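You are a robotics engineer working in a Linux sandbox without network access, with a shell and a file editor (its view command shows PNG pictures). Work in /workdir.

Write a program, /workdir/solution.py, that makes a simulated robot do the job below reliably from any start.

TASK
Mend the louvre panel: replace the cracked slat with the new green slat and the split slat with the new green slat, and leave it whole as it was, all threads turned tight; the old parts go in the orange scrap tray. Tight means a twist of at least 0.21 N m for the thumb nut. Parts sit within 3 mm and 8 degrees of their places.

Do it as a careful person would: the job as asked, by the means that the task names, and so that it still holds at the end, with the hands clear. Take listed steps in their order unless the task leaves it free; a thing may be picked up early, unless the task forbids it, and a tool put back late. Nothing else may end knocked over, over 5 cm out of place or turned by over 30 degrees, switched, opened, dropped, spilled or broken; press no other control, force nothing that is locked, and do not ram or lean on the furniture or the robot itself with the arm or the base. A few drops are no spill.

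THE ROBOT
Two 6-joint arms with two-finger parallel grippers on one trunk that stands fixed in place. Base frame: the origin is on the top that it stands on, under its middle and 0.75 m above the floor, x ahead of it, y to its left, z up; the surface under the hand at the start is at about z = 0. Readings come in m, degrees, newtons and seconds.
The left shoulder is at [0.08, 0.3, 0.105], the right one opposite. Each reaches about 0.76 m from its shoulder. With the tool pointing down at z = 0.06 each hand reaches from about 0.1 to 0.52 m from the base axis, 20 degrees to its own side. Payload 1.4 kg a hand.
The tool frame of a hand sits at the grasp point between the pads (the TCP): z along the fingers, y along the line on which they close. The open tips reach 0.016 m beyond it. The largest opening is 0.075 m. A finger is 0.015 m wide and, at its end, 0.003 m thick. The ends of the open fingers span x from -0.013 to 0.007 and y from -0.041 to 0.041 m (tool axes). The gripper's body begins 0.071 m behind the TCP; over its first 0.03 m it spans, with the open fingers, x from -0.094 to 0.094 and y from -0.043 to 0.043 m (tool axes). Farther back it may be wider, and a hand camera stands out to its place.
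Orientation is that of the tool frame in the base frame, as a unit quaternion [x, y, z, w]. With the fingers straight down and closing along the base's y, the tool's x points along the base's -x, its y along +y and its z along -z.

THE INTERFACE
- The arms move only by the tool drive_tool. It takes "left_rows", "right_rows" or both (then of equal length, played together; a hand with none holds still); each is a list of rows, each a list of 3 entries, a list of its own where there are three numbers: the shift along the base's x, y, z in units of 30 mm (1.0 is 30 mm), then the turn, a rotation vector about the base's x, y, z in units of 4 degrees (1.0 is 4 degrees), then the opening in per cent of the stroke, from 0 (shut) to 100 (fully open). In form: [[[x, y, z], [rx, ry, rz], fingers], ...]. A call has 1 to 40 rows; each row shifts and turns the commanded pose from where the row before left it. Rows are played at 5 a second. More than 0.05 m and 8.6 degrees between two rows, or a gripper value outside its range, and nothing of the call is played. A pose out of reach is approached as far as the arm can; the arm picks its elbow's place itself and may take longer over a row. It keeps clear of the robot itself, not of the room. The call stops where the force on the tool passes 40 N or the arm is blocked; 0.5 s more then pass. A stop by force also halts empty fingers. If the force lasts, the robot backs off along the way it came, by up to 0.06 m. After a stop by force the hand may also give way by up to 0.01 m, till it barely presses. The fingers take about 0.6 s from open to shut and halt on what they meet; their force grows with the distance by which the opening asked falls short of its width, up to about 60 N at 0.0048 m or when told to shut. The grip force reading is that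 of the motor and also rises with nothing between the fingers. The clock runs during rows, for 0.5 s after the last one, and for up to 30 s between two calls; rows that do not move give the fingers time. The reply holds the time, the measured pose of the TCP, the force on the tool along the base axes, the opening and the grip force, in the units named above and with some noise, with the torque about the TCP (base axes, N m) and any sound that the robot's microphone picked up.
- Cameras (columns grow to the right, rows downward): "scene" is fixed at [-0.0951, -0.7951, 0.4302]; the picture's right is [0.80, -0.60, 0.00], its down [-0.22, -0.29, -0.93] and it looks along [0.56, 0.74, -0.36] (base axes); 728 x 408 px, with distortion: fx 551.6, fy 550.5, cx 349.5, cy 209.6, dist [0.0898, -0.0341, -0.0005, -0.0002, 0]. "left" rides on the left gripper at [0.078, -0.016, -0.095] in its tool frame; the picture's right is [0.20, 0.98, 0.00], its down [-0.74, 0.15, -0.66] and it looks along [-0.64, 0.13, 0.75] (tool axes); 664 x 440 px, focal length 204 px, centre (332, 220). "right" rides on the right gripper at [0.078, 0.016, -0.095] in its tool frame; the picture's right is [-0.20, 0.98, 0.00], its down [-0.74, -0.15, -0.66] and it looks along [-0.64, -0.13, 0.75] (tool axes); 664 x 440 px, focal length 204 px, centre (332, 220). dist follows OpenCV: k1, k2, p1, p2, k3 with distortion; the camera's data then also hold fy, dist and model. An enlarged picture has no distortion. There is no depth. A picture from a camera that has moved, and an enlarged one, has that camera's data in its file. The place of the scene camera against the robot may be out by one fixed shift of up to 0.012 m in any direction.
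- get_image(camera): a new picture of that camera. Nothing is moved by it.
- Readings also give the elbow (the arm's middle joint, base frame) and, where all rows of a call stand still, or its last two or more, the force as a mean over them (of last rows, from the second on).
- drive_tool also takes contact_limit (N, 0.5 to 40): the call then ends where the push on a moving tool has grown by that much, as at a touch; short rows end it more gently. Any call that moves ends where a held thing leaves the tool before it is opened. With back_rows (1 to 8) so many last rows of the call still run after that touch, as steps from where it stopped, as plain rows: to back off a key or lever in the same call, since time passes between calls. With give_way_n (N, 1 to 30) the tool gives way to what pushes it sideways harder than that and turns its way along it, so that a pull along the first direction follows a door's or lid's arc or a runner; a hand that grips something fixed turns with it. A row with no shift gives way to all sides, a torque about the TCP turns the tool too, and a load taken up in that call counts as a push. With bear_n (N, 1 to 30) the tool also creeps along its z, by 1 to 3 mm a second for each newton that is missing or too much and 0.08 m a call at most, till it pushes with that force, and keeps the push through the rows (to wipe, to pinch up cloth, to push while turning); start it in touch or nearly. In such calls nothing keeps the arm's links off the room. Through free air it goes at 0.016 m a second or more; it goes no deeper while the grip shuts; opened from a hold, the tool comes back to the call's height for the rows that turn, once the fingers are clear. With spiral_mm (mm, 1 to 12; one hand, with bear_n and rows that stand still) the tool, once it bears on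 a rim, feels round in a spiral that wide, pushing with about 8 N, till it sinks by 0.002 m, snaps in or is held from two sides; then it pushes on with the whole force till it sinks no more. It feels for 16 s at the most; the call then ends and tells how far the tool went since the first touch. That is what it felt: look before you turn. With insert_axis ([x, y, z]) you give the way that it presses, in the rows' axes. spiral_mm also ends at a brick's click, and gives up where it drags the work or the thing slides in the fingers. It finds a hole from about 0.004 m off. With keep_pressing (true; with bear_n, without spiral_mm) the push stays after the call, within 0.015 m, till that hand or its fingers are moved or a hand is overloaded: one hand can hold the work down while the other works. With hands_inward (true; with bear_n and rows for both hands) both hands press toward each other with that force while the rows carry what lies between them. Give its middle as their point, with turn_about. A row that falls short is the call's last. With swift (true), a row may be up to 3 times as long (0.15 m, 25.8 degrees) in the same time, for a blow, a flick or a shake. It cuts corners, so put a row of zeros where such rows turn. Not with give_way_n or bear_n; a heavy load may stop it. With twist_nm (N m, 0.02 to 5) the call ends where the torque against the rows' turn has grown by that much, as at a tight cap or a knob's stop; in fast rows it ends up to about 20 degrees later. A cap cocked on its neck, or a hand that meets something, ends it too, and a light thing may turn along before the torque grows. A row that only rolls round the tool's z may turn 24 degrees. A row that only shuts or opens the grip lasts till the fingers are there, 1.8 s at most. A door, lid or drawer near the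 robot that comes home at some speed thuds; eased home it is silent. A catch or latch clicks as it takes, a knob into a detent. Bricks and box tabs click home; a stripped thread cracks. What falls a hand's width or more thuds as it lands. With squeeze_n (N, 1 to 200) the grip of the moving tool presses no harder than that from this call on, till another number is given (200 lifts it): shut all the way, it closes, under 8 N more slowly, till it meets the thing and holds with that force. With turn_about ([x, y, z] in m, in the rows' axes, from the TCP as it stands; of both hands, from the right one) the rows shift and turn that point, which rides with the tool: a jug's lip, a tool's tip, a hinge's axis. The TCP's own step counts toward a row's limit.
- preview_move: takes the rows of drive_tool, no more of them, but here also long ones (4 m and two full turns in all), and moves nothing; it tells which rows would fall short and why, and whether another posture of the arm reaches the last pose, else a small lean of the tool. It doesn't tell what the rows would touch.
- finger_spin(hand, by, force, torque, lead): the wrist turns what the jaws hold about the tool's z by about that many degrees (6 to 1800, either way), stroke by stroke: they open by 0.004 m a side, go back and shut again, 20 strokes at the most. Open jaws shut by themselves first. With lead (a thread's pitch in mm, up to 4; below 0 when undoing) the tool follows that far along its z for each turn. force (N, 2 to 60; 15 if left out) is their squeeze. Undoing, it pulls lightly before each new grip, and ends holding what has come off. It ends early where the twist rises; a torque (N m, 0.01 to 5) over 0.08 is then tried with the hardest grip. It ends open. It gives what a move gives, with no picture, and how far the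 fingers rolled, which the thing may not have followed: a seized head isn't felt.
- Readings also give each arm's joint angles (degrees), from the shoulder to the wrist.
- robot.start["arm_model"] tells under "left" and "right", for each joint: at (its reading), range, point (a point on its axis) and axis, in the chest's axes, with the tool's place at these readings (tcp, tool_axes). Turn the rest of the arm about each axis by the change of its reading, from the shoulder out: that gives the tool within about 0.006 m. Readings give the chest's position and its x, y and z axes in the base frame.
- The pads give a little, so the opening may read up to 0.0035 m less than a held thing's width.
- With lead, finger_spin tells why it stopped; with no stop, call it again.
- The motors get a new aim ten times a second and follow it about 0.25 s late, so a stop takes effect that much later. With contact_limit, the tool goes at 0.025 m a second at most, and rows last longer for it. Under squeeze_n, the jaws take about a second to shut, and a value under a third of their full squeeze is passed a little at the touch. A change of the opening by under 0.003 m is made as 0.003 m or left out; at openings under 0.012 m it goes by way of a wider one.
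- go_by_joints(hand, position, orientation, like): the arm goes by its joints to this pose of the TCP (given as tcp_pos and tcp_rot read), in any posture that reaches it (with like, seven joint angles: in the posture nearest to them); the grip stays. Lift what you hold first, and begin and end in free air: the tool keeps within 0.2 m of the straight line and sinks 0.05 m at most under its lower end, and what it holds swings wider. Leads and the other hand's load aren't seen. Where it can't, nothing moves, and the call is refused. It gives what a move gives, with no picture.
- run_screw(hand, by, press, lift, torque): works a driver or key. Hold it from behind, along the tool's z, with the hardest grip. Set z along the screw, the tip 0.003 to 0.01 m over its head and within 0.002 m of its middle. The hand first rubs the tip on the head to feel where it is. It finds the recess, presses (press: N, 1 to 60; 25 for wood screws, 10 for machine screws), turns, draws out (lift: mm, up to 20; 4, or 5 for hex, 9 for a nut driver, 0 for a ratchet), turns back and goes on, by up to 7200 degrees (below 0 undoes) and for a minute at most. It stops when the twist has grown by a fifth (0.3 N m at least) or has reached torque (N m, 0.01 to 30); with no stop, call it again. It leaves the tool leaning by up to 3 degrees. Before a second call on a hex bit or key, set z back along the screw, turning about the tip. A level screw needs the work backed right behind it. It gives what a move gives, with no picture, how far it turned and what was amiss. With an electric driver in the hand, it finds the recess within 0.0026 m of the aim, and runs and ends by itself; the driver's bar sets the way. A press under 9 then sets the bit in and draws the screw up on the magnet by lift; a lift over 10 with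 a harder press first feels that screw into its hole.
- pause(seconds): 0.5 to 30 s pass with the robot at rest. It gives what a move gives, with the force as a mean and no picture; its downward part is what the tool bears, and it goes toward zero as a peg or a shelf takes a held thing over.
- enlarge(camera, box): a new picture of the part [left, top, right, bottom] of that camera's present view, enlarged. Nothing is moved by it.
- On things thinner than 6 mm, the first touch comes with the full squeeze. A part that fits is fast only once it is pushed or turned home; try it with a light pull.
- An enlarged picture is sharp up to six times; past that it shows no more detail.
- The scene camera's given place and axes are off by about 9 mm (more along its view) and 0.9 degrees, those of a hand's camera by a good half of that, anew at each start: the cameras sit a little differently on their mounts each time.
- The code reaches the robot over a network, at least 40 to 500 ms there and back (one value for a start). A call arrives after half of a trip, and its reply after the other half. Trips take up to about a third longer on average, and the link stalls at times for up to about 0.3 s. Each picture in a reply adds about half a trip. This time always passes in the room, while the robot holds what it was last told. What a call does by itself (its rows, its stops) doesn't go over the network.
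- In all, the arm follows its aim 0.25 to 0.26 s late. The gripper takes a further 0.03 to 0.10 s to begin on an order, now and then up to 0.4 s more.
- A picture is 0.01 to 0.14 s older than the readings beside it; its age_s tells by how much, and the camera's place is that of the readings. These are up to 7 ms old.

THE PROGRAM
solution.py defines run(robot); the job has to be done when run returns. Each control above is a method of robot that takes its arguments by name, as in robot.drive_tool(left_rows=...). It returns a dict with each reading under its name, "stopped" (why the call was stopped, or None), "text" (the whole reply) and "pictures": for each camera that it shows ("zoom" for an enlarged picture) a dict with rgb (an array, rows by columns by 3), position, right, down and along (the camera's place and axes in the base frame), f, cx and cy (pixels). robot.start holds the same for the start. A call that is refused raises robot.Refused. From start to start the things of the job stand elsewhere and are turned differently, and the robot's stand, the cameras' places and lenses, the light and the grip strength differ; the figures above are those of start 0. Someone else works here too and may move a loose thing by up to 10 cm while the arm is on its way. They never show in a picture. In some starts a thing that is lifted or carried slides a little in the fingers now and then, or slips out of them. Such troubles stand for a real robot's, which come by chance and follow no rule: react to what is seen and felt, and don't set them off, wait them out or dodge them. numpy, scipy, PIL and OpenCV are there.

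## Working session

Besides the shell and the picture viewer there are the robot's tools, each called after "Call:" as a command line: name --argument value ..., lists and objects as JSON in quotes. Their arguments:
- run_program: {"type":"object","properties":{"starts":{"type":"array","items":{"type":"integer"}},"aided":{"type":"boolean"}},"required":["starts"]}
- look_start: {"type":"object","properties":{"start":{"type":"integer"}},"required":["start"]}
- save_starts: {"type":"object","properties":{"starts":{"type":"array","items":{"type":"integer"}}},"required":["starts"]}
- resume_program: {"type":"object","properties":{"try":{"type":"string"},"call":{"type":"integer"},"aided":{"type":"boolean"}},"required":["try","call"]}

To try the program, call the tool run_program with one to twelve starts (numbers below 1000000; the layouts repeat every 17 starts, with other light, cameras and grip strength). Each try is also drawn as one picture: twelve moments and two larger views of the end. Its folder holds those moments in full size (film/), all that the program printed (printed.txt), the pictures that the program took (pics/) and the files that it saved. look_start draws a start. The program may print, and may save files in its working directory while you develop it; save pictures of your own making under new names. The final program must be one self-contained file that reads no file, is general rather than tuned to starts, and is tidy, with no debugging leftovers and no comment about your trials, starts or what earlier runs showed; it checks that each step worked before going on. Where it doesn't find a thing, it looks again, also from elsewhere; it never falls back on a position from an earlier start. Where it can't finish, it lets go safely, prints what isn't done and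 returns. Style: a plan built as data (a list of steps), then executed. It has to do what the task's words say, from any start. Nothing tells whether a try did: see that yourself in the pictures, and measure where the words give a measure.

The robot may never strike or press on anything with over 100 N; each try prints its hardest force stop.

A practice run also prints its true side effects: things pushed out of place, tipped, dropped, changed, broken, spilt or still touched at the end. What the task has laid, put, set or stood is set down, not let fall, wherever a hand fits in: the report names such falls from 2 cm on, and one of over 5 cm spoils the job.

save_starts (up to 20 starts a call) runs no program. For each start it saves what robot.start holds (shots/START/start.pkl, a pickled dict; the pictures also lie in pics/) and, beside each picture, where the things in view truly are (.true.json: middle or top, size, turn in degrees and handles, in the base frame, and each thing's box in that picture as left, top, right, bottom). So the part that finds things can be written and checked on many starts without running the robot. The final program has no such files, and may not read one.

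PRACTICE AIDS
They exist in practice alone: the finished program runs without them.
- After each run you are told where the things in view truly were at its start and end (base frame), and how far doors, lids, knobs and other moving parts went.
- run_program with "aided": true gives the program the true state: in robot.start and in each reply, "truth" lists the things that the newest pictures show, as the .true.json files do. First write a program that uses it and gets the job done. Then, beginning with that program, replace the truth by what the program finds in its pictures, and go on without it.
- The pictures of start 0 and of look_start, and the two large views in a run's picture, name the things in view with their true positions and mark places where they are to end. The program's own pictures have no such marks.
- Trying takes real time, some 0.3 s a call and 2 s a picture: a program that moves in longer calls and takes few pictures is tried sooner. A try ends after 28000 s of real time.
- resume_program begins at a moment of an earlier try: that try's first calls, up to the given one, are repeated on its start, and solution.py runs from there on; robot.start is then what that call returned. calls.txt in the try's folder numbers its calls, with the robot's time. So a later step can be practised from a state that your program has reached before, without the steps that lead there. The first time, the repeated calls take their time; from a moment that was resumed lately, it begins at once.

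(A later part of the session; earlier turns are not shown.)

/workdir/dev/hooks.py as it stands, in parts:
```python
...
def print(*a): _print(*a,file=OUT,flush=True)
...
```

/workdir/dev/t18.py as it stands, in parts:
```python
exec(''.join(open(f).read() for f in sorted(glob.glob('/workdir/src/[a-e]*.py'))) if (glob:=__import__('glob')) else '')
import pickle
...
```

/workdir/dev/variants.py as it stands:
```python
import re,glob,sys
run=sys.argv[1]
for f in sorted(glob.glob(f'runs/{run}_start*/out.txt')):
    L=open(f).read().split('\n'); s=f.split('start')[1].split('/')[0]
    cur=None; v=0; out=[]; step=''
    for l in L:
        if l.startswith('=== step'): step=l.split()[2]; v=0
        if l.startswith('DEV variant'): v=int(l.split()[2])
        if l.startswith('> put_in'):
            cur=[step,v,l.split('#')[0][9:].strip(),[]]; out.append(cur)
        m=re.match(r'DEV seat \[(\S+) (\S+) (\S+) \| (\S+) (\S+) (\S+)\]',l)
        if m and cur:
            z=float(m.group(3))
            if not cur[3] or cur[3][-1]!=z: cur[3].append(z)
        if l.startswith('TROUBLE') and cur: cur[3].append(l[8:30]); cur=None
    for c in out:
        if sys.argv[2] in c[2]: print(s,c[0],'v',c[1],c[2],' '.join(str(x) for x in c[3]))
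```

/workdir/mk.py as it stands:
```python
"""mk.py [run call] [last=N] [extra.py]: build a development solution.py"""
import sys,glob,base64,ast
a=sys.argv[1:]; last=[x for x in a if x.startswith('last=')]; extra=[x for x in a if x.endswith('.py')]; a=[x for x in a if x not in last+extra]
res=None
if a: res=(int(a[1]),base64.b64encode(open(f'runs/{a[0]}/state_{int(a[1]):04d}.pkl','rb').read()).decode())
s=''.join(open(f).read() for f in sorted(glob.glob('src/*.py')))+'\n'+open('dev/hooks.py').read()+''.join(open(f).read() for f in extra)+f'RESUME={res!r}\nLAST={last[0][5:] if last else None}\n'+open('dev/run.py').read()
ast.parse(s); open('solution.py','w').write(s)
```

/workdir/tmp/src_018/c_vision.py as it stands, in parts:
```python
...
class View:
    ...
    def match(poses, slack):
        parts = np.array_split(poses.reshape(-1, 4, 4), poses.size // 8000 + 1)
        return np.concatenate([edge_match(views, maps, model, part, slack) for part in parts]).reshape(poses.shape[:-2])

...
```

```bash
cd /workdir && awk -F'[# ]' '$2>=184 && $2<=204' runs/012_start9/log.txt | cut -c1-200; awk -F'[# ]' '$2>=238 && $2<=262' runs/018_start35/log.txt | cut -c1-200; sed -n '/#225/,/#272/p' runs/018_start35/out.txt | cut -c1-180 | head -40
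```

```text
#184 t=360.1 right n=2 {} pos [ 442.  -158.5   67.1] F [0.4, 0.1, -0.3] T [0.0, 0.02, -0.02] open 38.0 grip 0 
#185 t=361.3 right n=2 {} pos [ 441.6 -158.6   66.7] F [0.6, 0.1, 1.2] T [0.02, 0.01, 0.01] open 26.7 grip 52 
#186 t=362.8 right n=7 {'contact_limit': 5} pos [ 441.6 -158.2   68.1] F [-3.2, -2.0, -1.3] T [0.04, 0.0, 0.02] open 26.7 grip 52 stopped in row 4 (right hand): TOUCH
#187 t=364.7 right n=7 {'contact_limit': 5} pos [ 442.8 -158.5   77. ] F [0.1, 0.4, -0.2] T [-0.03, -0.02, -0.02] open 26.7 grip 52 
#188 t=365.7 right n=2 {} pos [ 442.8 -158.5   77. ] F [0.8, 0.6, 0.2] T [0.01, -0.03, 0.01] open 26.7 grip 52 
#189 t=366.9 right n=3 {} pos [ 441.  -158.7  112.6] F [-0.6, -1.7, -1.8] T [0.02, 0.0, 0.04] open 26.7 grip 52 
#190 t=370.5 right n=15 {} pos [164.4  56.3 111.8] F [-0.3, -1.9, 0.1] T [0.04, 0.01, 0.0] open 26.7 grip 52 
#191 t=372.1 right n=5 {} pos [167.4  56.2  36.8] F [-0.6, -0.5, 0.0] T [0.02, 0.03, -0.02] open 26.7 grip 52 
#192 t=373.1 right n=2 {} pos [165.3  55.4  33.1] F [-0.5, 0.9, -0.7] T [0.0, 0.0, -0.01] open 26.7 grip 52 
#193 t=374.1 right n=2 {} pos [165.1  55.4  33.2] F [0.4, 0.2, -0.1] T [-0.02, 0.01, 0.0] open 26.7 grip 52 
#194 t=376.8 right n=17 {'contact_limit': 3} pos [165.1  56.7  31.2] F [0.2, -0.3, -1.2] T [-0.01, 0.02, 0.0] open 26.4 grip 52 stopped in row 11 (right hand): TOUCH
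#195 t=378.4 right n=15 {'contact_limit': 3} pos [164.7  55.9  31. ] F [-0.1, -0.8, -1.2] T [-0.02, -0.01, -0.01] open 26.4 grip 52 stopped in row 6 (right hand): TOUCH
#196 t=379.6 right n=2 {} pos [164.7  56.3  31. ] F [0.0, -0.7, -0.8] T [-0.02, 0.01, 0.05] open 37.6 grip 0 
#197 t=382.2 right n=10 {'contact_limit': 8} pos [164.9  57.1  64.1] F [-1.3, 0.3, -0.3] T [0.04, 0.01, 0.01] open 37.6 grip 0 
#198 t=383.4 right n=3 {} pos [165.3  58.3 113.1] F [-0.4, -3.0, 0.6] T [0.03, -0.02, 0.0] open 37.6 grip 0 
#199 t=386.8 right n=22 {} pos [ 180.9 -276.7  160.7] F [0.1, 0.3, -0.5] T [0.01, -0.01, -0.04] open 37.6 grip 0 right hand out of reach, approached as far as the arm can: row 14 (row 14: joint 4 at i
#200 t=387.6 right n=9 {} pos [ 181.4 -288.3  162.3] F [-0.7, 0.9, -0.8] T [-0.02, 0.0, -0.02] open 37.6 grip 0 right hand out of reach, approached as far as the arm can: row 1 (row 1: joint 4 at its 
#201 t=388.4 right n=6 {} pos [ 182.2 -298.5  162.3] F [0.0, 1.0, 0.6] T [-0.02, -0.02, -0.04] open 37.6 grip 0 right hand out of reach, approached as far as the arm can: row 1 (row 1: joint 4 at its 
#203 t=389.7 right n=2 {} pos [ 182.2 -298.4  162.4] F [0.5, 0.6, 0.1] T [0.0, 0.03, 0.02] open 37.6 grip 0 
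#204 t=392.7 right n=12 {} pos [ 272.  -206.8  112. ] F [1.1, 0.6, 0.9] T [-0.04, 0.07, 0.01] open 37.6 grip 0 
#239 t=384.1 right n=18 {} pos [ 429.5 -210.7   64.5] F [0.9, 0.1, 0.6] T [0.01, 0.03, 0.03] open 38.1 grip 0 
#240 t=385.2 right n=2 {} pos [ 428.9 -211.2   60.3] F [0.5, 0.2, 0.2] T [0.01, -0.01, 0.02] open 38.1 grip 0 
#241 t=386.1 right n=2 {} pos [ 428.6 -211.    60.7] F [0.2, 0.3, -0.2] T [0.03, -0.02, -0.01] open 38.1 grip 0 
#242 t=387.3 right n=2 {} pos [ 429.7 -210.3   60.6] F [0.8, 0.3, -0.5] T [-0.02, 0.01, 0.04] open 26.7 grip 57 
#243 t=388.6 right n=5 {'contact_limit': 5} pos [ 429.7 -209.9   60.5] F [-0.6, 1.4, 3.5] T [0.13, -0.14, 0.04] open 26.7 grip 57 stopped in row 3 (right hand): TOUCH
#244 t=389.7 right n=2 {} pos [ 429.5 -210.1   60.8] F [0.3, 0.2, -0.3] T [-0.01, 0.0, 0.0] open 37.5 grip 0 
#245 t=392.4 right n=10 {'swift': True} pos [ 427.9 -213.4   61.3] F [-1.3, 0.0, -0.4] T [-0.02, 0.01, 0.02] open 37.5 grip 0 
#247 t=393.7 right n=2 {} pos [ 427.5 -213.8   61.8] F [1.0, 1.1, -0.6] T [-0.02, -0.01, 0.01] open 37.5 grip 0 
#248 t=394.7 right n=2 {} pos [ 427.  -213.9   66.2] F [1.8, 0.6, 0.2] T [0.06, 0.01, 0.02] open 37.5 grip 0 
#249 t=397.3 right n=12 {'swift': True} pos [ 428.7 -209.8   66.4] F [0.3, -0.4, 0.2] T [0.01, -0.03, -0.01] open 26.7 grip 57 right hand out of reach, approached as far as the arm can: row 9 (row 9: 
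#250 t=400.1 right n=10 {'swift': True} pos [ 426.3 -212.7   69.2] F [-0.9, 0.7, 0.6] T [0.01, 0.0, 0.01] open 37.8 grip 0 
#252 t=401.4 right n=2 {} pos [ 427.4 -215.8   66. ] F [-1.2, 0.2, 0.0] T [-0.04, 0.01, 0.02] open 37.8 grip 0 
#253 t=404.1 right n=12 {'swift': True} pos [ 429.2 -210.2   66.5] F [-0.7, -0.7, 0.5] T [0.04, 0.02, -0.01] open 25.9 grip 57 right hand out of reach, approached as far as the arm can: row 9 (row 9: 
#254 t=406.9 right n=10 {'swift': True} pos [ 427.  -205.8   63.8] F [0.9, 0.5, 0.0] T [0.02, -0.01, -0.01] open 38.1 grip 0 
#256 t=408.4 right n=3 {} pos [ 428.7 -208.4   68.4] F [-1.1, -0.2, -0.3] T [0.01, -0.01, -0.03] open 38.1 grip 0 
#257 t=409.6 right n=3 {} pos [ 430.9 -208.5   64.4] F [0.4, 1.0, 0.5] T [0.01, 0.02, 0.03] open 38.1 grip 0 
#258 t=410.6 right n=2 {} pos [ 430.8 -209.4   62.5] F [-0.3, 0.2, 0.3] T [-0.04, 0.03, 0.0] open 38.1 grip 0 
#259 t=411.8 right n=2 {} pos [ 429.7 -211.1   63. ] F [0.6, -0.2, -0.3] T [0.0, -0.01, -0.01] open 26.2 grip 57 
#260 t=413.4 right n=5 {'contact_limit': 5} pos [ 430.  -210.8   71.5] F [-0.4, -0.3, -0.5] T [-0.01, -0.03, 0.0] open 26.2 grip 57 
TROUBLE the fingers did not get hold of a nut #225
> unscrew ('nut', 1) #227
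   fit [231] 54 [368.1 -181.3 0.1 | -0.15 0.20 -1.03] moved [1.4 1.2 0.1 | -0.15 0.20 0.05] 0.01
> find right ('frame', 0) #231
   fit [234] 54 [363.9 -272.1 3.4 | -0.59 0.80 49.64] moved [-0.6 -8.5 3.4 | -0.17 0.95 -2.36] 0.03
   fit [234] 54 [372.3 -277.9 0.9 | -0.02 -0.06 49.62] moved [-0.6 11.4 0.9 | -0.04 -0.05 -2.38] 0.75
   fit [237] 54 [370.6 -278.7 -0.9 | -0.30 0.16 49.54] moved [-1.7 0.7 -0.9 | -0.20 0.26 -0.08] 0.57
   fit [238] 54 [370.7 -278.7 -1.0 | -0.31 0.16 49.53] moved [0.0 -0.0 -1.0 | -0.21 0.27 -0.00] 0.93
DEV gripped [0.5 -0.4 -0.4 | 1.26 -1.71 -4.15] 0.0267
   #243 drive_tool stopped in row 3 (right hand): TOUCH
   fit [246] 54 [369.7 -278.0 -0.5 | -0.25 0.19 49.60] moved [-0.1 1.2 -0.5 | -0.15 0.27 0.06] 0.91
   #249 drive_tool right hand out of reach, approached as far as the arm can: row 9 (row 9: joint 6 at its end (1 is at the shoulder); short by 0.001 m and 14.0 degrees)
   fit [251] 54 [370.2 -279.2 -0.7 | -0.31 0.09 49.37] moved [-0.5 -1.1 -0.7 | -0.23 0.20 -0.22] 0.85
   #253 drive_tool right hand out of reach, approached as far as the arm can: row 9 (row 9: joint 6 at its end (1 is at the shoulder); short by 0.001 m and 13.0 degrees)
   fit [255] 54 [371.6 -277.2 0.5 | 0.40 0.13 49.62] moved [2.4 0.2 0.5 | 0.40 -0.05 0.25] 0.69
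DEV gripped [0.1 0.9 -0.5 | 1.08 -1.66 -4.70] 0.0262
> put_away right #260
   fit [262] 4 [430.7 -210.1 69.5 | 164.43 -68.11 0.76] moved [0.9 -0.1 0.6 | 0.05 0.06 -0.01] 0.45
DEV seek [262] [('0.019 0.45', '[430.7 -210.2 69.6 | 165.70 -65.15 0.91]'), ('0.019 0.43', '[430.8 -210.2 69.7 | 165.58 -64.94 0.96]'), ('0.000 0.00', '[430.0 -209.5 70.1 | 164.40 
DEV in hand [0.1 0.0 -0.5 | -0.00 -1.66 0.00] -> [1.0 -0.0 0.1 | 0.05 -1.60 -0.01] 0.45
   fit [270] 4 [461.3 -423.5 51.0 | -125.95 127.68 -1.60] moved [-0.1 -0.1 0.1 | 0.05 -0.02 -0.01] 0.46
DEV seek [270] [('0.018 0.36', '[461.2 -423.6 51.1 | -125.93 127.47 -1.87]'), ('0.018 0.38', '[461.3 -423.5 50.9 | -124.15 129.63 -1.09]'), ('0.000 0.00', '[461.2 -423.6 51.1 | -12
DEV in hand [1.0 -0.0 0.1 | 0.05 -1.60 -0.01] -> [1.0 -0.1 0.2 | 0.05 -1.61 -0.01] 0.46
> lay_down right #270
TROUBLE the right arm met something on its way #272
```

```bash
cd /workdir && for x in 34:699 34:712 37:734 40:914 44:681 7:361 42:1007; do s=${x%:*}; n=${x#*:}; echo "== $x"; grep -B4 "TROUBLE.*#$n\$" runs/018_start$s/out.txt | cut -c1-150; awk -F'[# ]' -v n=$n '$2>=n-5 && $2<=n' runs/018_start$s/log.txt | cut -c1-150; done
```

```text
== 34:699
> take_out ('slat', 0) #688
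   fit [692] 44 [342.6 -166.1 -1.2 | -0.21 0.92 7.84] moved [-4.5 -1.2 -1.2 | -0.15 0.93 0.23] 0.77
   fit [694] 44 [342.2 -164.5 -1.2 | -0.20 0.90 8.10] moved [-0.2 1.6 -1.2 | -0.14 0.91 0.26] 0.87
DEV gripped [0.6 -2.8 24.0 | 0.05 0.14 -0.30] 0.0
TROUBLE the fingers did not get hold of a slat #699
#695 t=1254.8 right n=2 {} pos [ 349.7 -296.    54.6] F [-0.9, -0.3, -0.9] T [0.01, 0.02, 0.03] open 15.8 grip 0 
#696 t=1256.4 right n=3 {} pos [ 349.9 -295.    54.3] F [-0.2, -0.9, 1.9] T [-0.02, -0.02, 0.01] open 15.8 grip 0 
#697 t=1258.0 right n=3 {} pos [ 349.9 -292.4   54.1] F [-0.1, -2.3, 3.0] T [-0.04, -0.02, 0.03] open 15.8 grip 0 
#698 t=1259.2 right n=1 {} pos [ 349.9 -292.5   54.2] F [1.1, -1.8, 2.8] T [-0.04, 0.01, 0.02] open 15.8 grip 0 
#699 t=1260.8 right n=2 {} pos [ 349.9 -292.    48.4] F [0.0, 0.5, 0.6] T [-0.01, 0.02, 0.0] open 0.0 grip 46 
== 34:712
> take_out ('slat', 0) #701
   fit [704] 44 [342.2 -165.0 -1.3 | -0.21 0.93 7.93] moved [-0.0 -0.5 -1.3 | -0.14 0.94 -0.17] 0.68
   fit [706] 44 [342.5 -164.5 -1.3 | -0.22 0.91 8.01] moved [0.3 0.5 -1.3 | -0.16 0.92 0.08] 0.81
DEV gripped [-0.1 -1.8 24.6 | 0.06 0.42 -0.47] 0.0
TROUBLE the fingers did not get hold of a slat #712
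#707 t=1273.9 right n=2 {} pos [ 349.6 -296.9   54.6] F [-0.2, -0.6, 0.9] T [-0.03, -0.01, 0.0] open 15.8 grip 0 
#708 t=1275.3 right n=2 {} pos [ 349.5 -296.    54.7] F [0.2, -0.9, 0.2] T [0.02, 0.04, 0.02] open 15.8 grip 0 
#709 t=1276.9 right n=3 {} pos [ 349.5 -295.1   54.4] F [1.6, -1.1, 2.1] T [-0.04, -0.02, 0.01] open 15.8 grip 0 
#710 t=1278.6 right n=3 {} pos [ 349.4 -293.7   53.9] F [2.1, -3.2, 5.2] T [-0.05, 0.01, 0.04] open 15.8 grip 0 
#711 t=1279.8 right n=1 {} pos [ 349.3 -293.8   54. ] F [0.3, -2.0, 4.4] T [-0.04, 0.03, 0.0] open 15.8 grip 0 
#712 t=1281.7 right n=2 {} pos [ 352.5 -292.8   51.3] F [-0.5, -0.2, 0.8] T [0.01, 0.07, -0.02] open 0.0 grip 46 
== 37:734
> take_out ('slat', 0) #723
   fit [727] 44 [339.2 -164.6 -0.7 | -0.18 0.57 -2.73] moved [-1.5 -0.7 -0.7 | -0.19 0.57 -0.24] 0.83
   fit [729] 44 [338.6 -163.2 -0.6 | -0.15 0.54 -2.57] moved [-0.7 1.3 -0.6 | -0.17 0.53 0.16] 0.77
DEV gripped [0.1 -3.2 23.9 | 0.08 0.57 -0.38] 0.0
TROUBLE the fingers did not get hold of a slat #734
#730 t=1127.5 right n=2 {} pos [ 327.3 -296.6   54.3] F [1.6, -1.3, 0.4] T [-0.04, -0.01, 0.02] open 16.1 grip 0 
#731 t=1128.7 right n=2 {} pos [ 327.5 -296.    53.9] F [0.6, -0.5, 1.9] T [-0.05, -0.02, 0.01] open 16.1 grip 0 
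#732 t=1130.1 right n=3 {} pos [ 327.5 -292.1   53.9] F [0.4, -2.0, 3.6] T [-0.01, 0.05, 0.01] open 16.1 grip 0 
#733 t=1131.0 right n=1 {} pos [ 327.4 -292.    54. ] F [0.7, -1.5, 2.9] T [-0.02, 0.02, 0.0] open 16.1 grip 0 
#734 t=1132.4 right n=2 {} pos [ 326.2 -290.3   49.4] F [-0.1, 0.4, 1.3] T [0.0, 0.03, -0.01] open 0.0 grip 46 
== 40:914
> take_out ('slat', 0) #903
   fit [907] 44 [353.7 -186.1 -0.6 | -0.38 0.31 -6.32] moved [2.3 -0.7 -0.6 | -0.39 0.29 -0.02] 0.77
   fit [909] 44 [353.3 -185.4 -0.9 | -0.34 0.34 -6.16] moved [-0.5 0.6 -0.9 | -0.36 0.32 0.16] 0.76
DEV gripped [0.9 -3.3 25.0 | 0.25 0.28 0.24] 0.0
TROUBLE the fingers did not get hold of a slat #914
#910 t=1282.8 right n=2 {} pos [ 306.5 -302.6   65.9] F [1.8, -0.8, 2.7] T [-0.04, -0.04, 0.02] open 15.9 grip 0 
#911 t=1283.8 right n=2 {} pos [ 306.5 -301.9   65.5] F [-0.1, -1.9, 2.3] T [-0.07, -0.01, 0.0] open 15.9 grip 0 
#912 t=1285.0 right n=3 {} pos [ 306.7 -299.2   65.9] F [0.5, -2.7, 3.8] T [-0.06, -0.01, -0.02] open 15.9 grip 0 
#913 t=1285.7 right n=1 {} pos [ 306.7 -299.2   65.9] F [1.6, -2.9, 5.1] T [-0.06, -0.03, 0.02] open 15.9 grip 0 
#914 t=1286.9 right n=2 {} pos [ 304.7 -297.4   60.6] F [-0.7, 0.2, 0.1] T [-0.01, 0.03, 0.01] open 0.0 grip 45 
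== 44:681
> take_out ('slat', 0) #670
   fit [674] 44 [292.3 -168.0 -0.7 | -0.21 0.54 -14.46] moved [-1.7 -0.4 -0.7 | -0.27 0.51 0.01] 0.75
   fit [676] 44 [292.2 -167.4 -0.8 | -0.20 0.54 -14.28] moved [-0.3 0.5 -0.8 | -0.26 0.51 0.18] 0.76
DEV gripped [-0.1 -3.6 17.3 | 1.30 0.18 -0.46] 0.0
TROUBLE the fingers did not get hold of a slat #681
#677 t=911.3 right n=2 {} pos [ 240.  -286.3   58. ] F [0.2, -1.1, 1.8] T [-0.03, 0.04, 0.02] open 16.0 grip 0 
#678 t=912.5 right n=3 {} pos [ 241.6 -281.9   57.2] F [1.3, -1.4, 1.7] T [-0.03, 0.02, 0.05] open 16.0 grip 0 
#679 t=913.7 right n=3 {} pos [ 241.8 -278.9   53.2] F [-1.0, -1.4, 4.1] T [-0.08, -0.05, 0.04] open 15.8 grip 0 
#680 t=914.5 right n=1 {} pos [ 241.6 -279.    53.3] F [1.2, -0.6, 4.0] T [-0.09, 0.02, 0.02] open 15.8 grip 0 
#681 t=915.7 right n=2 {} pos [ 240.4 -280.8   48.8] F [0.0, -0.8, 0.6] T [0.07, 0.02, -0.01] open 0.0 grip 39 
== 7:361
   fit [344, 347] 3 [362.4 76.0 6.6 | 47.21 -4.94 -12.96] moved [-2.8 0.6 -2.1 | -2.64 -0.67 -1.47] 0.32
DEV seek [344, 347] [('0.080 0.80', '[362.7 77.2 8.0 | 33.24 -2.11 -13.73]'), ('0.070 0.46', '[361.5 77.2 10.9 | 29.67 -2.22 -13.74]'), ('0.000 0.00',
   fit [344, 349] 3 [362.6 77.3 9.8 | 29.84 -1.96 -13.56] moved [-0.2 1.0 1.4 | -3.38 -0.20 0.26] 0.63
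DEV gripped [0.6 1.2 6.1 | 0.32 0.04 0.15] 0.0
TROUBLE the fingers did not get hold of a slat #361
#356 t=546.5 left n=3 {} pos [357.5  78.5  27. ] F [-1.1, 1.1, 2.2] T [0.01, -0.06, -0.01] open 60.3 grip 0 
#357 t=547.5 left n=2 {} pos [357.6  78.3  27. ] F [-0.3, 1.1, 3.0] T [0.07, -0.11, 0.0] open 60.3 grip 0 
#358 t=548.4 left n=1 {} pos [357.6  78.4  27. ] F [-0.8, 2.8, 2.5] T [0.09, -0.06, 0.0] open 60.3 grip 1 
#359 t=549.5 left n=2 {} pos [357.7  78.1  26.8] F [-0.6, 2.4, 4.7] T [0.13, -0.08, 0.01] open 60.3 grip 0 
#360 t=550.3 left n=1 {} pos [357.6  78.1  27. ] F [-0.1, 2.0, 3.8] T [0.09, -0.11, 0.0] open 60.3 grip 0 
#361 t=551.8 left n=2 {} pos [356.5  75.9  23.2] F [-0.1, 0.9, 0.4] T [-0.04, 0.02, 0.0] open 0.0 grip 38 
== 42:1007
   fit [995, 997] 4 [269.4 -456.0 -1.1 | -0.11 0.17 0.17] moved [1.4 0.5 -1.1 | -0.11 0.17 0.17] 1.00
   fit [995, 1000] 4 [268.9 -456.5 -0.3 | 0.05 0.16 -0.09] moved [-0.5 -0.5 0.7 | 0.05 0.16 -0.26] 0.01
DEV seek [995, 1000] [('0.000 0.00', '[269.4 -456.0 -1.1 | -0.00 0.00 0.17]'), ('-0.012 0.00', '[269.1 -456.3 -0.7 | 0.64 0.55 -0.03]'), ('-0.013 0.00
DEV gripped [1.2 -0.2 -0.3 | -0.19 0.17 -0.05] 0.0
TROUBLE the fingers did not get hold of a strip #1007
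#1002 t=1254.9 right n=3 {} pos [ 254.2 -447.6   36.6] F [-0.2, 0.2, 0.9] T [0.0, -0.01, -0.03] open 38.0 grip 0 
#1003 t=1256.0 right n=3 {} pos [ 252.8 -447.1   31.8] F [-0.3, -0.3, 0.6] T [0.0, 0.0, 0.01] open 38.0 grip 0 
#1004 t=1257.3 right n=3 {} pos [ 252.6 -447.    25.4] F [-0.3, -0.6, -0.4] T [-0.02, -0.02, -0.02] open 38.0 grip 0 
#1005 t=1258.4 right n=3 {} pos [ 252.5 -447.    21.4] F [-1.1, -0.2, -0.3] T [0.02, 0.01, -0.01] open 38.0 grip 0 
#1006 t=1259.4 right n=2 {} pos [ 254.2 -446.7   17.3] F [-0.3, 0.5, 0.8] T [-0.02, 0.0, 0.03] open 38.0 grip 0 
#1007 t=1260.6 right n=2 {} pos [ 253.6 -447.2   16.5] F [0.6, -0.3, -0.1] T [0.01, 0.03, 0.01] open 0.0 grip 44 
```

```bash
cd /workdir && python3 dev/variants.py 018 slat | cut -c1-150; python3 dev/variants.py 018 nut | cut -c1-150;
```

```text
2 9 v 0 ('slat', 4) -1.5
2 11 v 0 ('slat', 1) -0.2
2 12 v 0 ('slat', 4) -0.5 a strip slipped out of
34 9 v 0 ('slat', 4) -0.3
34 11 v 0 ('slat', 1) -0.4
34 12 v 0 ('slat', 4) 0.5 the fingers did not ge
34 14 v 0 ('slat', 3) 22.1 -0.2
36 9 v 0 ('slat', 4) 3.5 0.1
36 11 v 0 ('slat', 1) -0.2
36 12 v 0 ('slat', 4) -0.5
37 9 v 0 ('slat', 4) 22.2 -0.4
37 11 v 0 ('slat', 1) 0.0
37 12 v 0 ('slat', 4) 8.8 0.5 the fingers did not ge
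39 9 v 0 ('slat', 4) 28.1 22.7 22.1 a slat does not go int
39 9 v 0 ('slat', 4) 10.2 9.0 -0.3
39 11 v 0 ('slat', 1) 12.5 12.3 10.0 2.6 1.7 a slat is not to be se
39 12 v 0 ('slat', 4) 8.6 0.1
40 9 v 0 ('slat', 4) 14.0 13.1 2.5 1.3
40 11 v 0 ('slat', 1) 5.1 -1.3
40 12 v 0 ('slat', 4) 0.4 the fingers did not ge
41 9 v 0 ('slat', 4) 23.6 23.7 a slat does not go int
41 9 v 0 ('slat', 4) 11.7 0.6
41 11 v 0 ('slat', 1) 11.4 10.6 -0.6
41 12 v 0 ('slat', 4) 11.2 9.8 0.6 a slat does not sit in
41 14 v 0 ('slat', 1) -0.2
42 9 v 0 ('slat', 4) -0.4 a slat slipped out of 
42 11 v 0 ('slat', 1) -0.7
42 12 v 0 ('slat', 4) 8.9 -0.3
44 9 v 0 ('slat', 4) -1.0
44 11 v 0 ('slat', 1) -0.5
44 12 v 0 ('slat', 4) -1.9 the fingers did not ge
46 9 v 0 ('slat', 4) 1.4
46 11 v 0 ('slat', 1) 4.6 0.3
46 12 v 0 ('slat', 4) -0.3
7 9 v 0 ('slat', 4) 9.8 0.5 a slat slipped out of 
7 11 v 0 ('slat', 1) -0.8
7 12 v 0 ('slat', 4) -0.5 a slat does not sit in
7 14 v 0 ('slat', 5) 10.4 0.5
2 24 v 0 ('nut', 1) 6.8
2 26 v 0 ('nut', -1) 13.0 6.6
34 24 v 0 ('nut', 1) the frame does not sta
34 24 v 0 ('nut', 1) the frame does not sta
34 24 v 0 ('nut', 1) the frame does not sta
34 24 v 0 ('nut', 1) 6.6
34 26 v 0 ('nut', -1) 6.4
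36 24 v 0 ('nut', 1) 11.3 11.1 11.0 10.7 10.5 5.6
36 26 v 0 ('nut', -1) 6.0
37 24 v 0 ('nut', 1) 11.2 11.1 10.8 10.9 11.1 10.8 10.7 10.4 10.8 10.6 10.4 a nut does not go into
37 24 v 0 ('nut', 1) 11.0 10.7 10.5 10.4 11.1 10.6 10.4 4.5
37 26 v 0 ('nut', -1) 12.3 12.0 6.1
39 24 v 0 ('nut', 1) 6.5
39 26 v 0 ('nut', -1) 6.5
40 24 v 0 ('nut', 1) 6.4
40 26 v 0 ('nut', -1) 6.5
42 24 v 0 ('nut', 1) a nut slipped out of t
42 24 v 0 ('nut', 1) 5.8
42 26 v 0 ('nut', -1) 12.9 12.7 12.8 6.9
7 24 v 0 ('nut', 1) 12.3 6.0
7 26 v 0 ('nut', -1) 6.9
```

```bash
cd /workdir && sed -n '/step 9 /,/#469/p' runs/018_start39/out.txt | sed -n '/> put_in/,$p' | cut -c1-140;  sed -n '/step 9 /,/#456/p' runs/018_start41/out.txt | sed -n '/> put_in/,$p' | cut -c1-140
```

```text
> put_in ('slat', 4) #399
   fit [403, 402] 3 [306.4 6.0 97.5 | 14.69 165.34 60.02] moved [0.4 -0.1 -1.9 | 0.02 0.17 -0.13] 1.00
DEV in hand [-0.6 0.0 -0.9 | 0.00 -0.06 -0.00] -> [-0.2 -0.1 -2.8 | 0.02 0.11 -0.13] 1.00
   fit [406] 41 [321.0 -176.4 0.1 | 0.02 0.07 -10.31] moved [0.6 -0.0 0.1 | 0.02 0.07 -0.15] 0.73
   fit [408, 407] 3 [315.4 -126.2 80.0 | 12.63 162.83 59.15] moved [0.1 -0.0 -1.7 | -0.00 0.10 -0.03] 1.00
DEV in hand [-0.2 -0.1 -2.8 | 0.02 0.11 -0.13] -> [-0.1 -0.0 -4.4 | -0.00 0.21 -0.03] 1.00
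   fit [410] 41 [320.7 -175.9 -0.4 | 0.08 -0.06 -10.19] moved [-0.4 0.4 -0.4 | 0.08 -0.05 0.12] 0.74
DEV seat [4.0 3.7 28.1 | 1.06 -1.57 0.49] [-1.5 -0.5  2.9] [-0.05 -0.25 -0.04]
DEV seat [4.0 3.7 28.1 | 1.06 -1.57 0.49] [-1.5 -0.5  2.9] [-0.05 -0.25 -0.04]
DEV seat [4.0 3.7 28.1 | 1.06 -1.57 0.49] [-1.5 -0.5  2.9] [-0.05 -0.25 -0.04]
   fit [423, 422] 3 [308.6 11.3 89.1 | 14.05 165.95 60.30] moved [0.1 -0.1 5.0 | 0.02 1.16 -0.20] 1.00
DEV in hand [-0.1 -0.0 -4.4 | -0.00 0.21 -0.03] -> [-0.0 -0.1 0.6 | 0.02 1.37 -0.20] 1.00
   fit [427] 41 [321.3 -177.0 -0.0 | 0.04 0.07 -10.43] moved [0.8 -1.0 -0.0 | 0.04 0.07 -0.24] 0.71
   fit [429, 428] 3 [314.5 -127.7 79.1 | 13.51 162.13 58.64] moved [-0.1 -0.1 -1.0 | -0.00 0.37 -0.04] 1.00
DEV in hand [-0.0 -0.1 0.6 | 0.02 1.37 -0.20] -> [-0.1 -0.1 -0.4 | -0.00 1.74 -0.04] 1.00
   fit [431] 41 [321.2 -176.9 0.1 | 0.06 0.05 -10.46] moved [-0.1 0.1 0.1 | 0.05 0.05 -0.03] 0.63
DEV seat [3.3 4.2 22.7 | 1.61 -1.44 0.26] [-1.8  0.2  2.6] [ 0.   -0.27 -0.03]
DEV seat [3.3 4.2 22.7 | 1.61 -1.44 0.26] [-1.8  0.2  2.6] [ 0.   -0.27 -0.03]
DEV seat [3.3 4.2 22.7 | 1.61 -1.44 0.26] [-1.8  0.2  2.6] [ 0.   -0.27 -0.03]
   fit [447, 446] 3 [308.9 5.0 93.6 | 15.29 164.32 58.98] moved [-0.2 -0.2 2.1 | 0.01 0.77 -0.13] 1.00
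DEV in hand [-0.1 -0.1 -0.4 | -0.00 1.74 -0.04] -> [-0.3 -0.2 1.7 | 0.01 2.51 -0.13] 1.00
   fit [450] 41 [321.4 -177.2 -0.1 | 0.04 0.02 -10.43] moved [0.2 -0.3 -0.1 | 0.04 0.03 0.03] 0.74
   fit [452, 451] 3 [314.6 -129.2 82.3 | 14.41 160.63 58.06] moved [0.1 -0.1 -1.4 | -0.01 -0.04 -0.00] 0.96
DEV in hand [-0.3 -0.2 1.7 | 0.01 2.51 -0.13] -> [-0.2 -0.1 0.2 | -0.01 2.47 -0.00] 0.96
   fit [454] 41 [321.2 -176.9 -0.3 | 0.08 -0.08 -10.36] moved [-0.2 0.3 -0.3 | 0.09 -0.07 0.07] 0.53
DEV seat [2.1 3.8 22.1 | 1.25 -1.16 0.35] [-1.7  0.5  4.6] [ 0.   -0.29 -0.05]
DEV seat [2.1 3.8 22.1 | 1.25 -1.16 0.35] [-1.7  0.5  4.6] [ 0.   -0.29 -0.05]
DEV seat [2.1 3.8 22.1 | 1.25 -1.16 0.35] [-1.7  0.5  4.6] [ 0.   -0.29 -0.05]
TROUBLE a slat does not go into its seat #469
> put_in ('slat', 4) #387
   fit [391, 390] 3 [325.6 14.3 99.9 | 18.34 163.19 58.76] moved [0.9 -0.2 -2.7 | -0.04 -1.44 -0.19] 1.00
DEV in hand [-1.2 0.0 0.1 | -0.00 -0.08 -0.00] -> [-0.3 -0.2 -2.6 | -0.04 -1.52 -0.19] 1.00
   fit [394] 41 [335.9 -168.8 -1.1 | 0.18 0.07 -12.57] moved [1.2 -0.9 -1.1 | 0.17 0.09 -0.27] 0.81
   fit [396, 395] 3 [330.9 -118.3 78.7 | 15.40 163.04 59.03] moved [0.2 -0.1 -1.4 | -0.03 -0.35 -0.13] 1.00
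DEV in hand [-0.3 -0.2 -2.6 | -0.04 -1.52 -0.19] -> [-0.1 -0.1 -4.1 | -0.04 -1.87 -0.13] 1.00
   fit [398] 41 [335.5 -168.2 -1.5 | 0.23 0.08 -12.53] moved [-0.6 0.5 -1.5 | 0.22 0.11 0.04] 0.81
DEV seat [1.2 4.4 23.6 | 1.09 -1.42 0.37] [ 0.5 -0.4  3.2] [-0.03 -0.24  0.05]
DEV seat [1.2 4.4 23.6 | 1.09 -1.42 0.37] [ 0.5 -0.4  3.2] [-0.03 -0.24  0.05]
DEV seat [1.2 4.4 23.6 | 1.09 -1.42 0.37] [ 0.5 -0.4  3.2] [-0.03 -0.24  0.05]
   fit [414, 413] 3 [330.0 18.1 93.6 | 16.71 165.83 60.80] moved [-0.1 -0.2 1.1 | -0.02 0.00 -0.25] 1.00
DEV in hand [-0.1 -0.1 -4.1 | -0.04 -1.87 -0.13] -> [-0.2 -0.2 -3.0 | -0.03 -1.86 -0.25] 1.00
   fit [417] 41 [336.2 -168.8 -1.2 | 0.19 -0.01 -12.55] moved [0.8 -0.5 -1.2 | 0.19 0.01 -0.02] 0.82
   fit [419, 418] 3 [331.4 -118.6 78.8 | 15.74 163.33 58.91] moved [0.1 -0.1 -1.1 | -0.03 -0.07 -0.16] 1.00
DEV in hand [-0.2 -0.2 -3.0 | -0.03 -1.86 -0.25] -> [-0.1 -0.1 -4.1 | -0.04 -1.93 -0.16] 1.00
   fit [421] 41 [335.6 -168.5 -1.4 | 0.22 0.05 -12.50] moved [-0.6 0.3 -1.4 | 0.21 0.07 0.04] 0.74
DEV seat [2.2 3.5 23.7 | 1.08 -1.32 0.26] [-0.9 -0.6  3.1] [-0.05 -0.25 -0.01]
DEV seat [2.2 3.5 23.7 | 1.08 -1.32 0.26] [-0.9 -0.6  3.1] [-0.05 -0.25 -0.01]
DEV seat [2.2 3.5 23.7 | 1.08 -1.32 0.26] [-0.9 -0.6  3.1] [-0.05 -0.25 -0.01]
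   fit [437, 436] 3 [331.2 16.8 93.3 | 17.20 166.05 60.09] moved [-0.1 -0.2 1.1 | -0.03 0.08 -0.24] 1.00
DEV in hand [-0.1 -0.1 -4.1 | -0.04 -1.93 -0.16] -> [-0.2 -0.2 -3.0 | -0.03 -1.86 -0.24] 1.00
   fit [440] 41 [335.5 -168.2 -1.1 | 0.17 0.05 -12.47] moved [-0.1 0.2 -1.1 | 0.16 0.07 0.04] 0.81
   fit [442, 441] 3 [330.8 -117.8 78.5 | 15.53 163.43 59.23] moved [0.2 -0.1 -1.1 | -0.03 -0.21 -0.17] 0.95
DEV in hand [-0.2 -0.2 -3.0 | -0.03 -1.86 -0.24] -> [-0.0 -0.1 -4.1 | -0.03 -2.07 -0.17] 0.95
   fit [444] 41 [335.6 -168.2 -1.4 | 0.25 0.04 -12.44] moved [0.1 0.0 -1.4 | 0.24 0.07 0.03] 0.80
DEV seat [1.6 3.2 23.7 | 0.64 -1.12 0.47] [-1.8 -0.3  3.9] [-0.02 -0.31 -0.05]
DEV seat [1.6 3.2 23.7 | 0.64 -1.12 0.47] [-1.8 -0.3  3.9] [-0.02 -0.31 -0.05]
DEV seat [1.6 3.2 23.7 | 0.64 -1.12 0.47] [-1.8 -0.3  3.9] [-0.02 -0.31 -0.05]
TROUBLE a slat does not go into its seat #456
```

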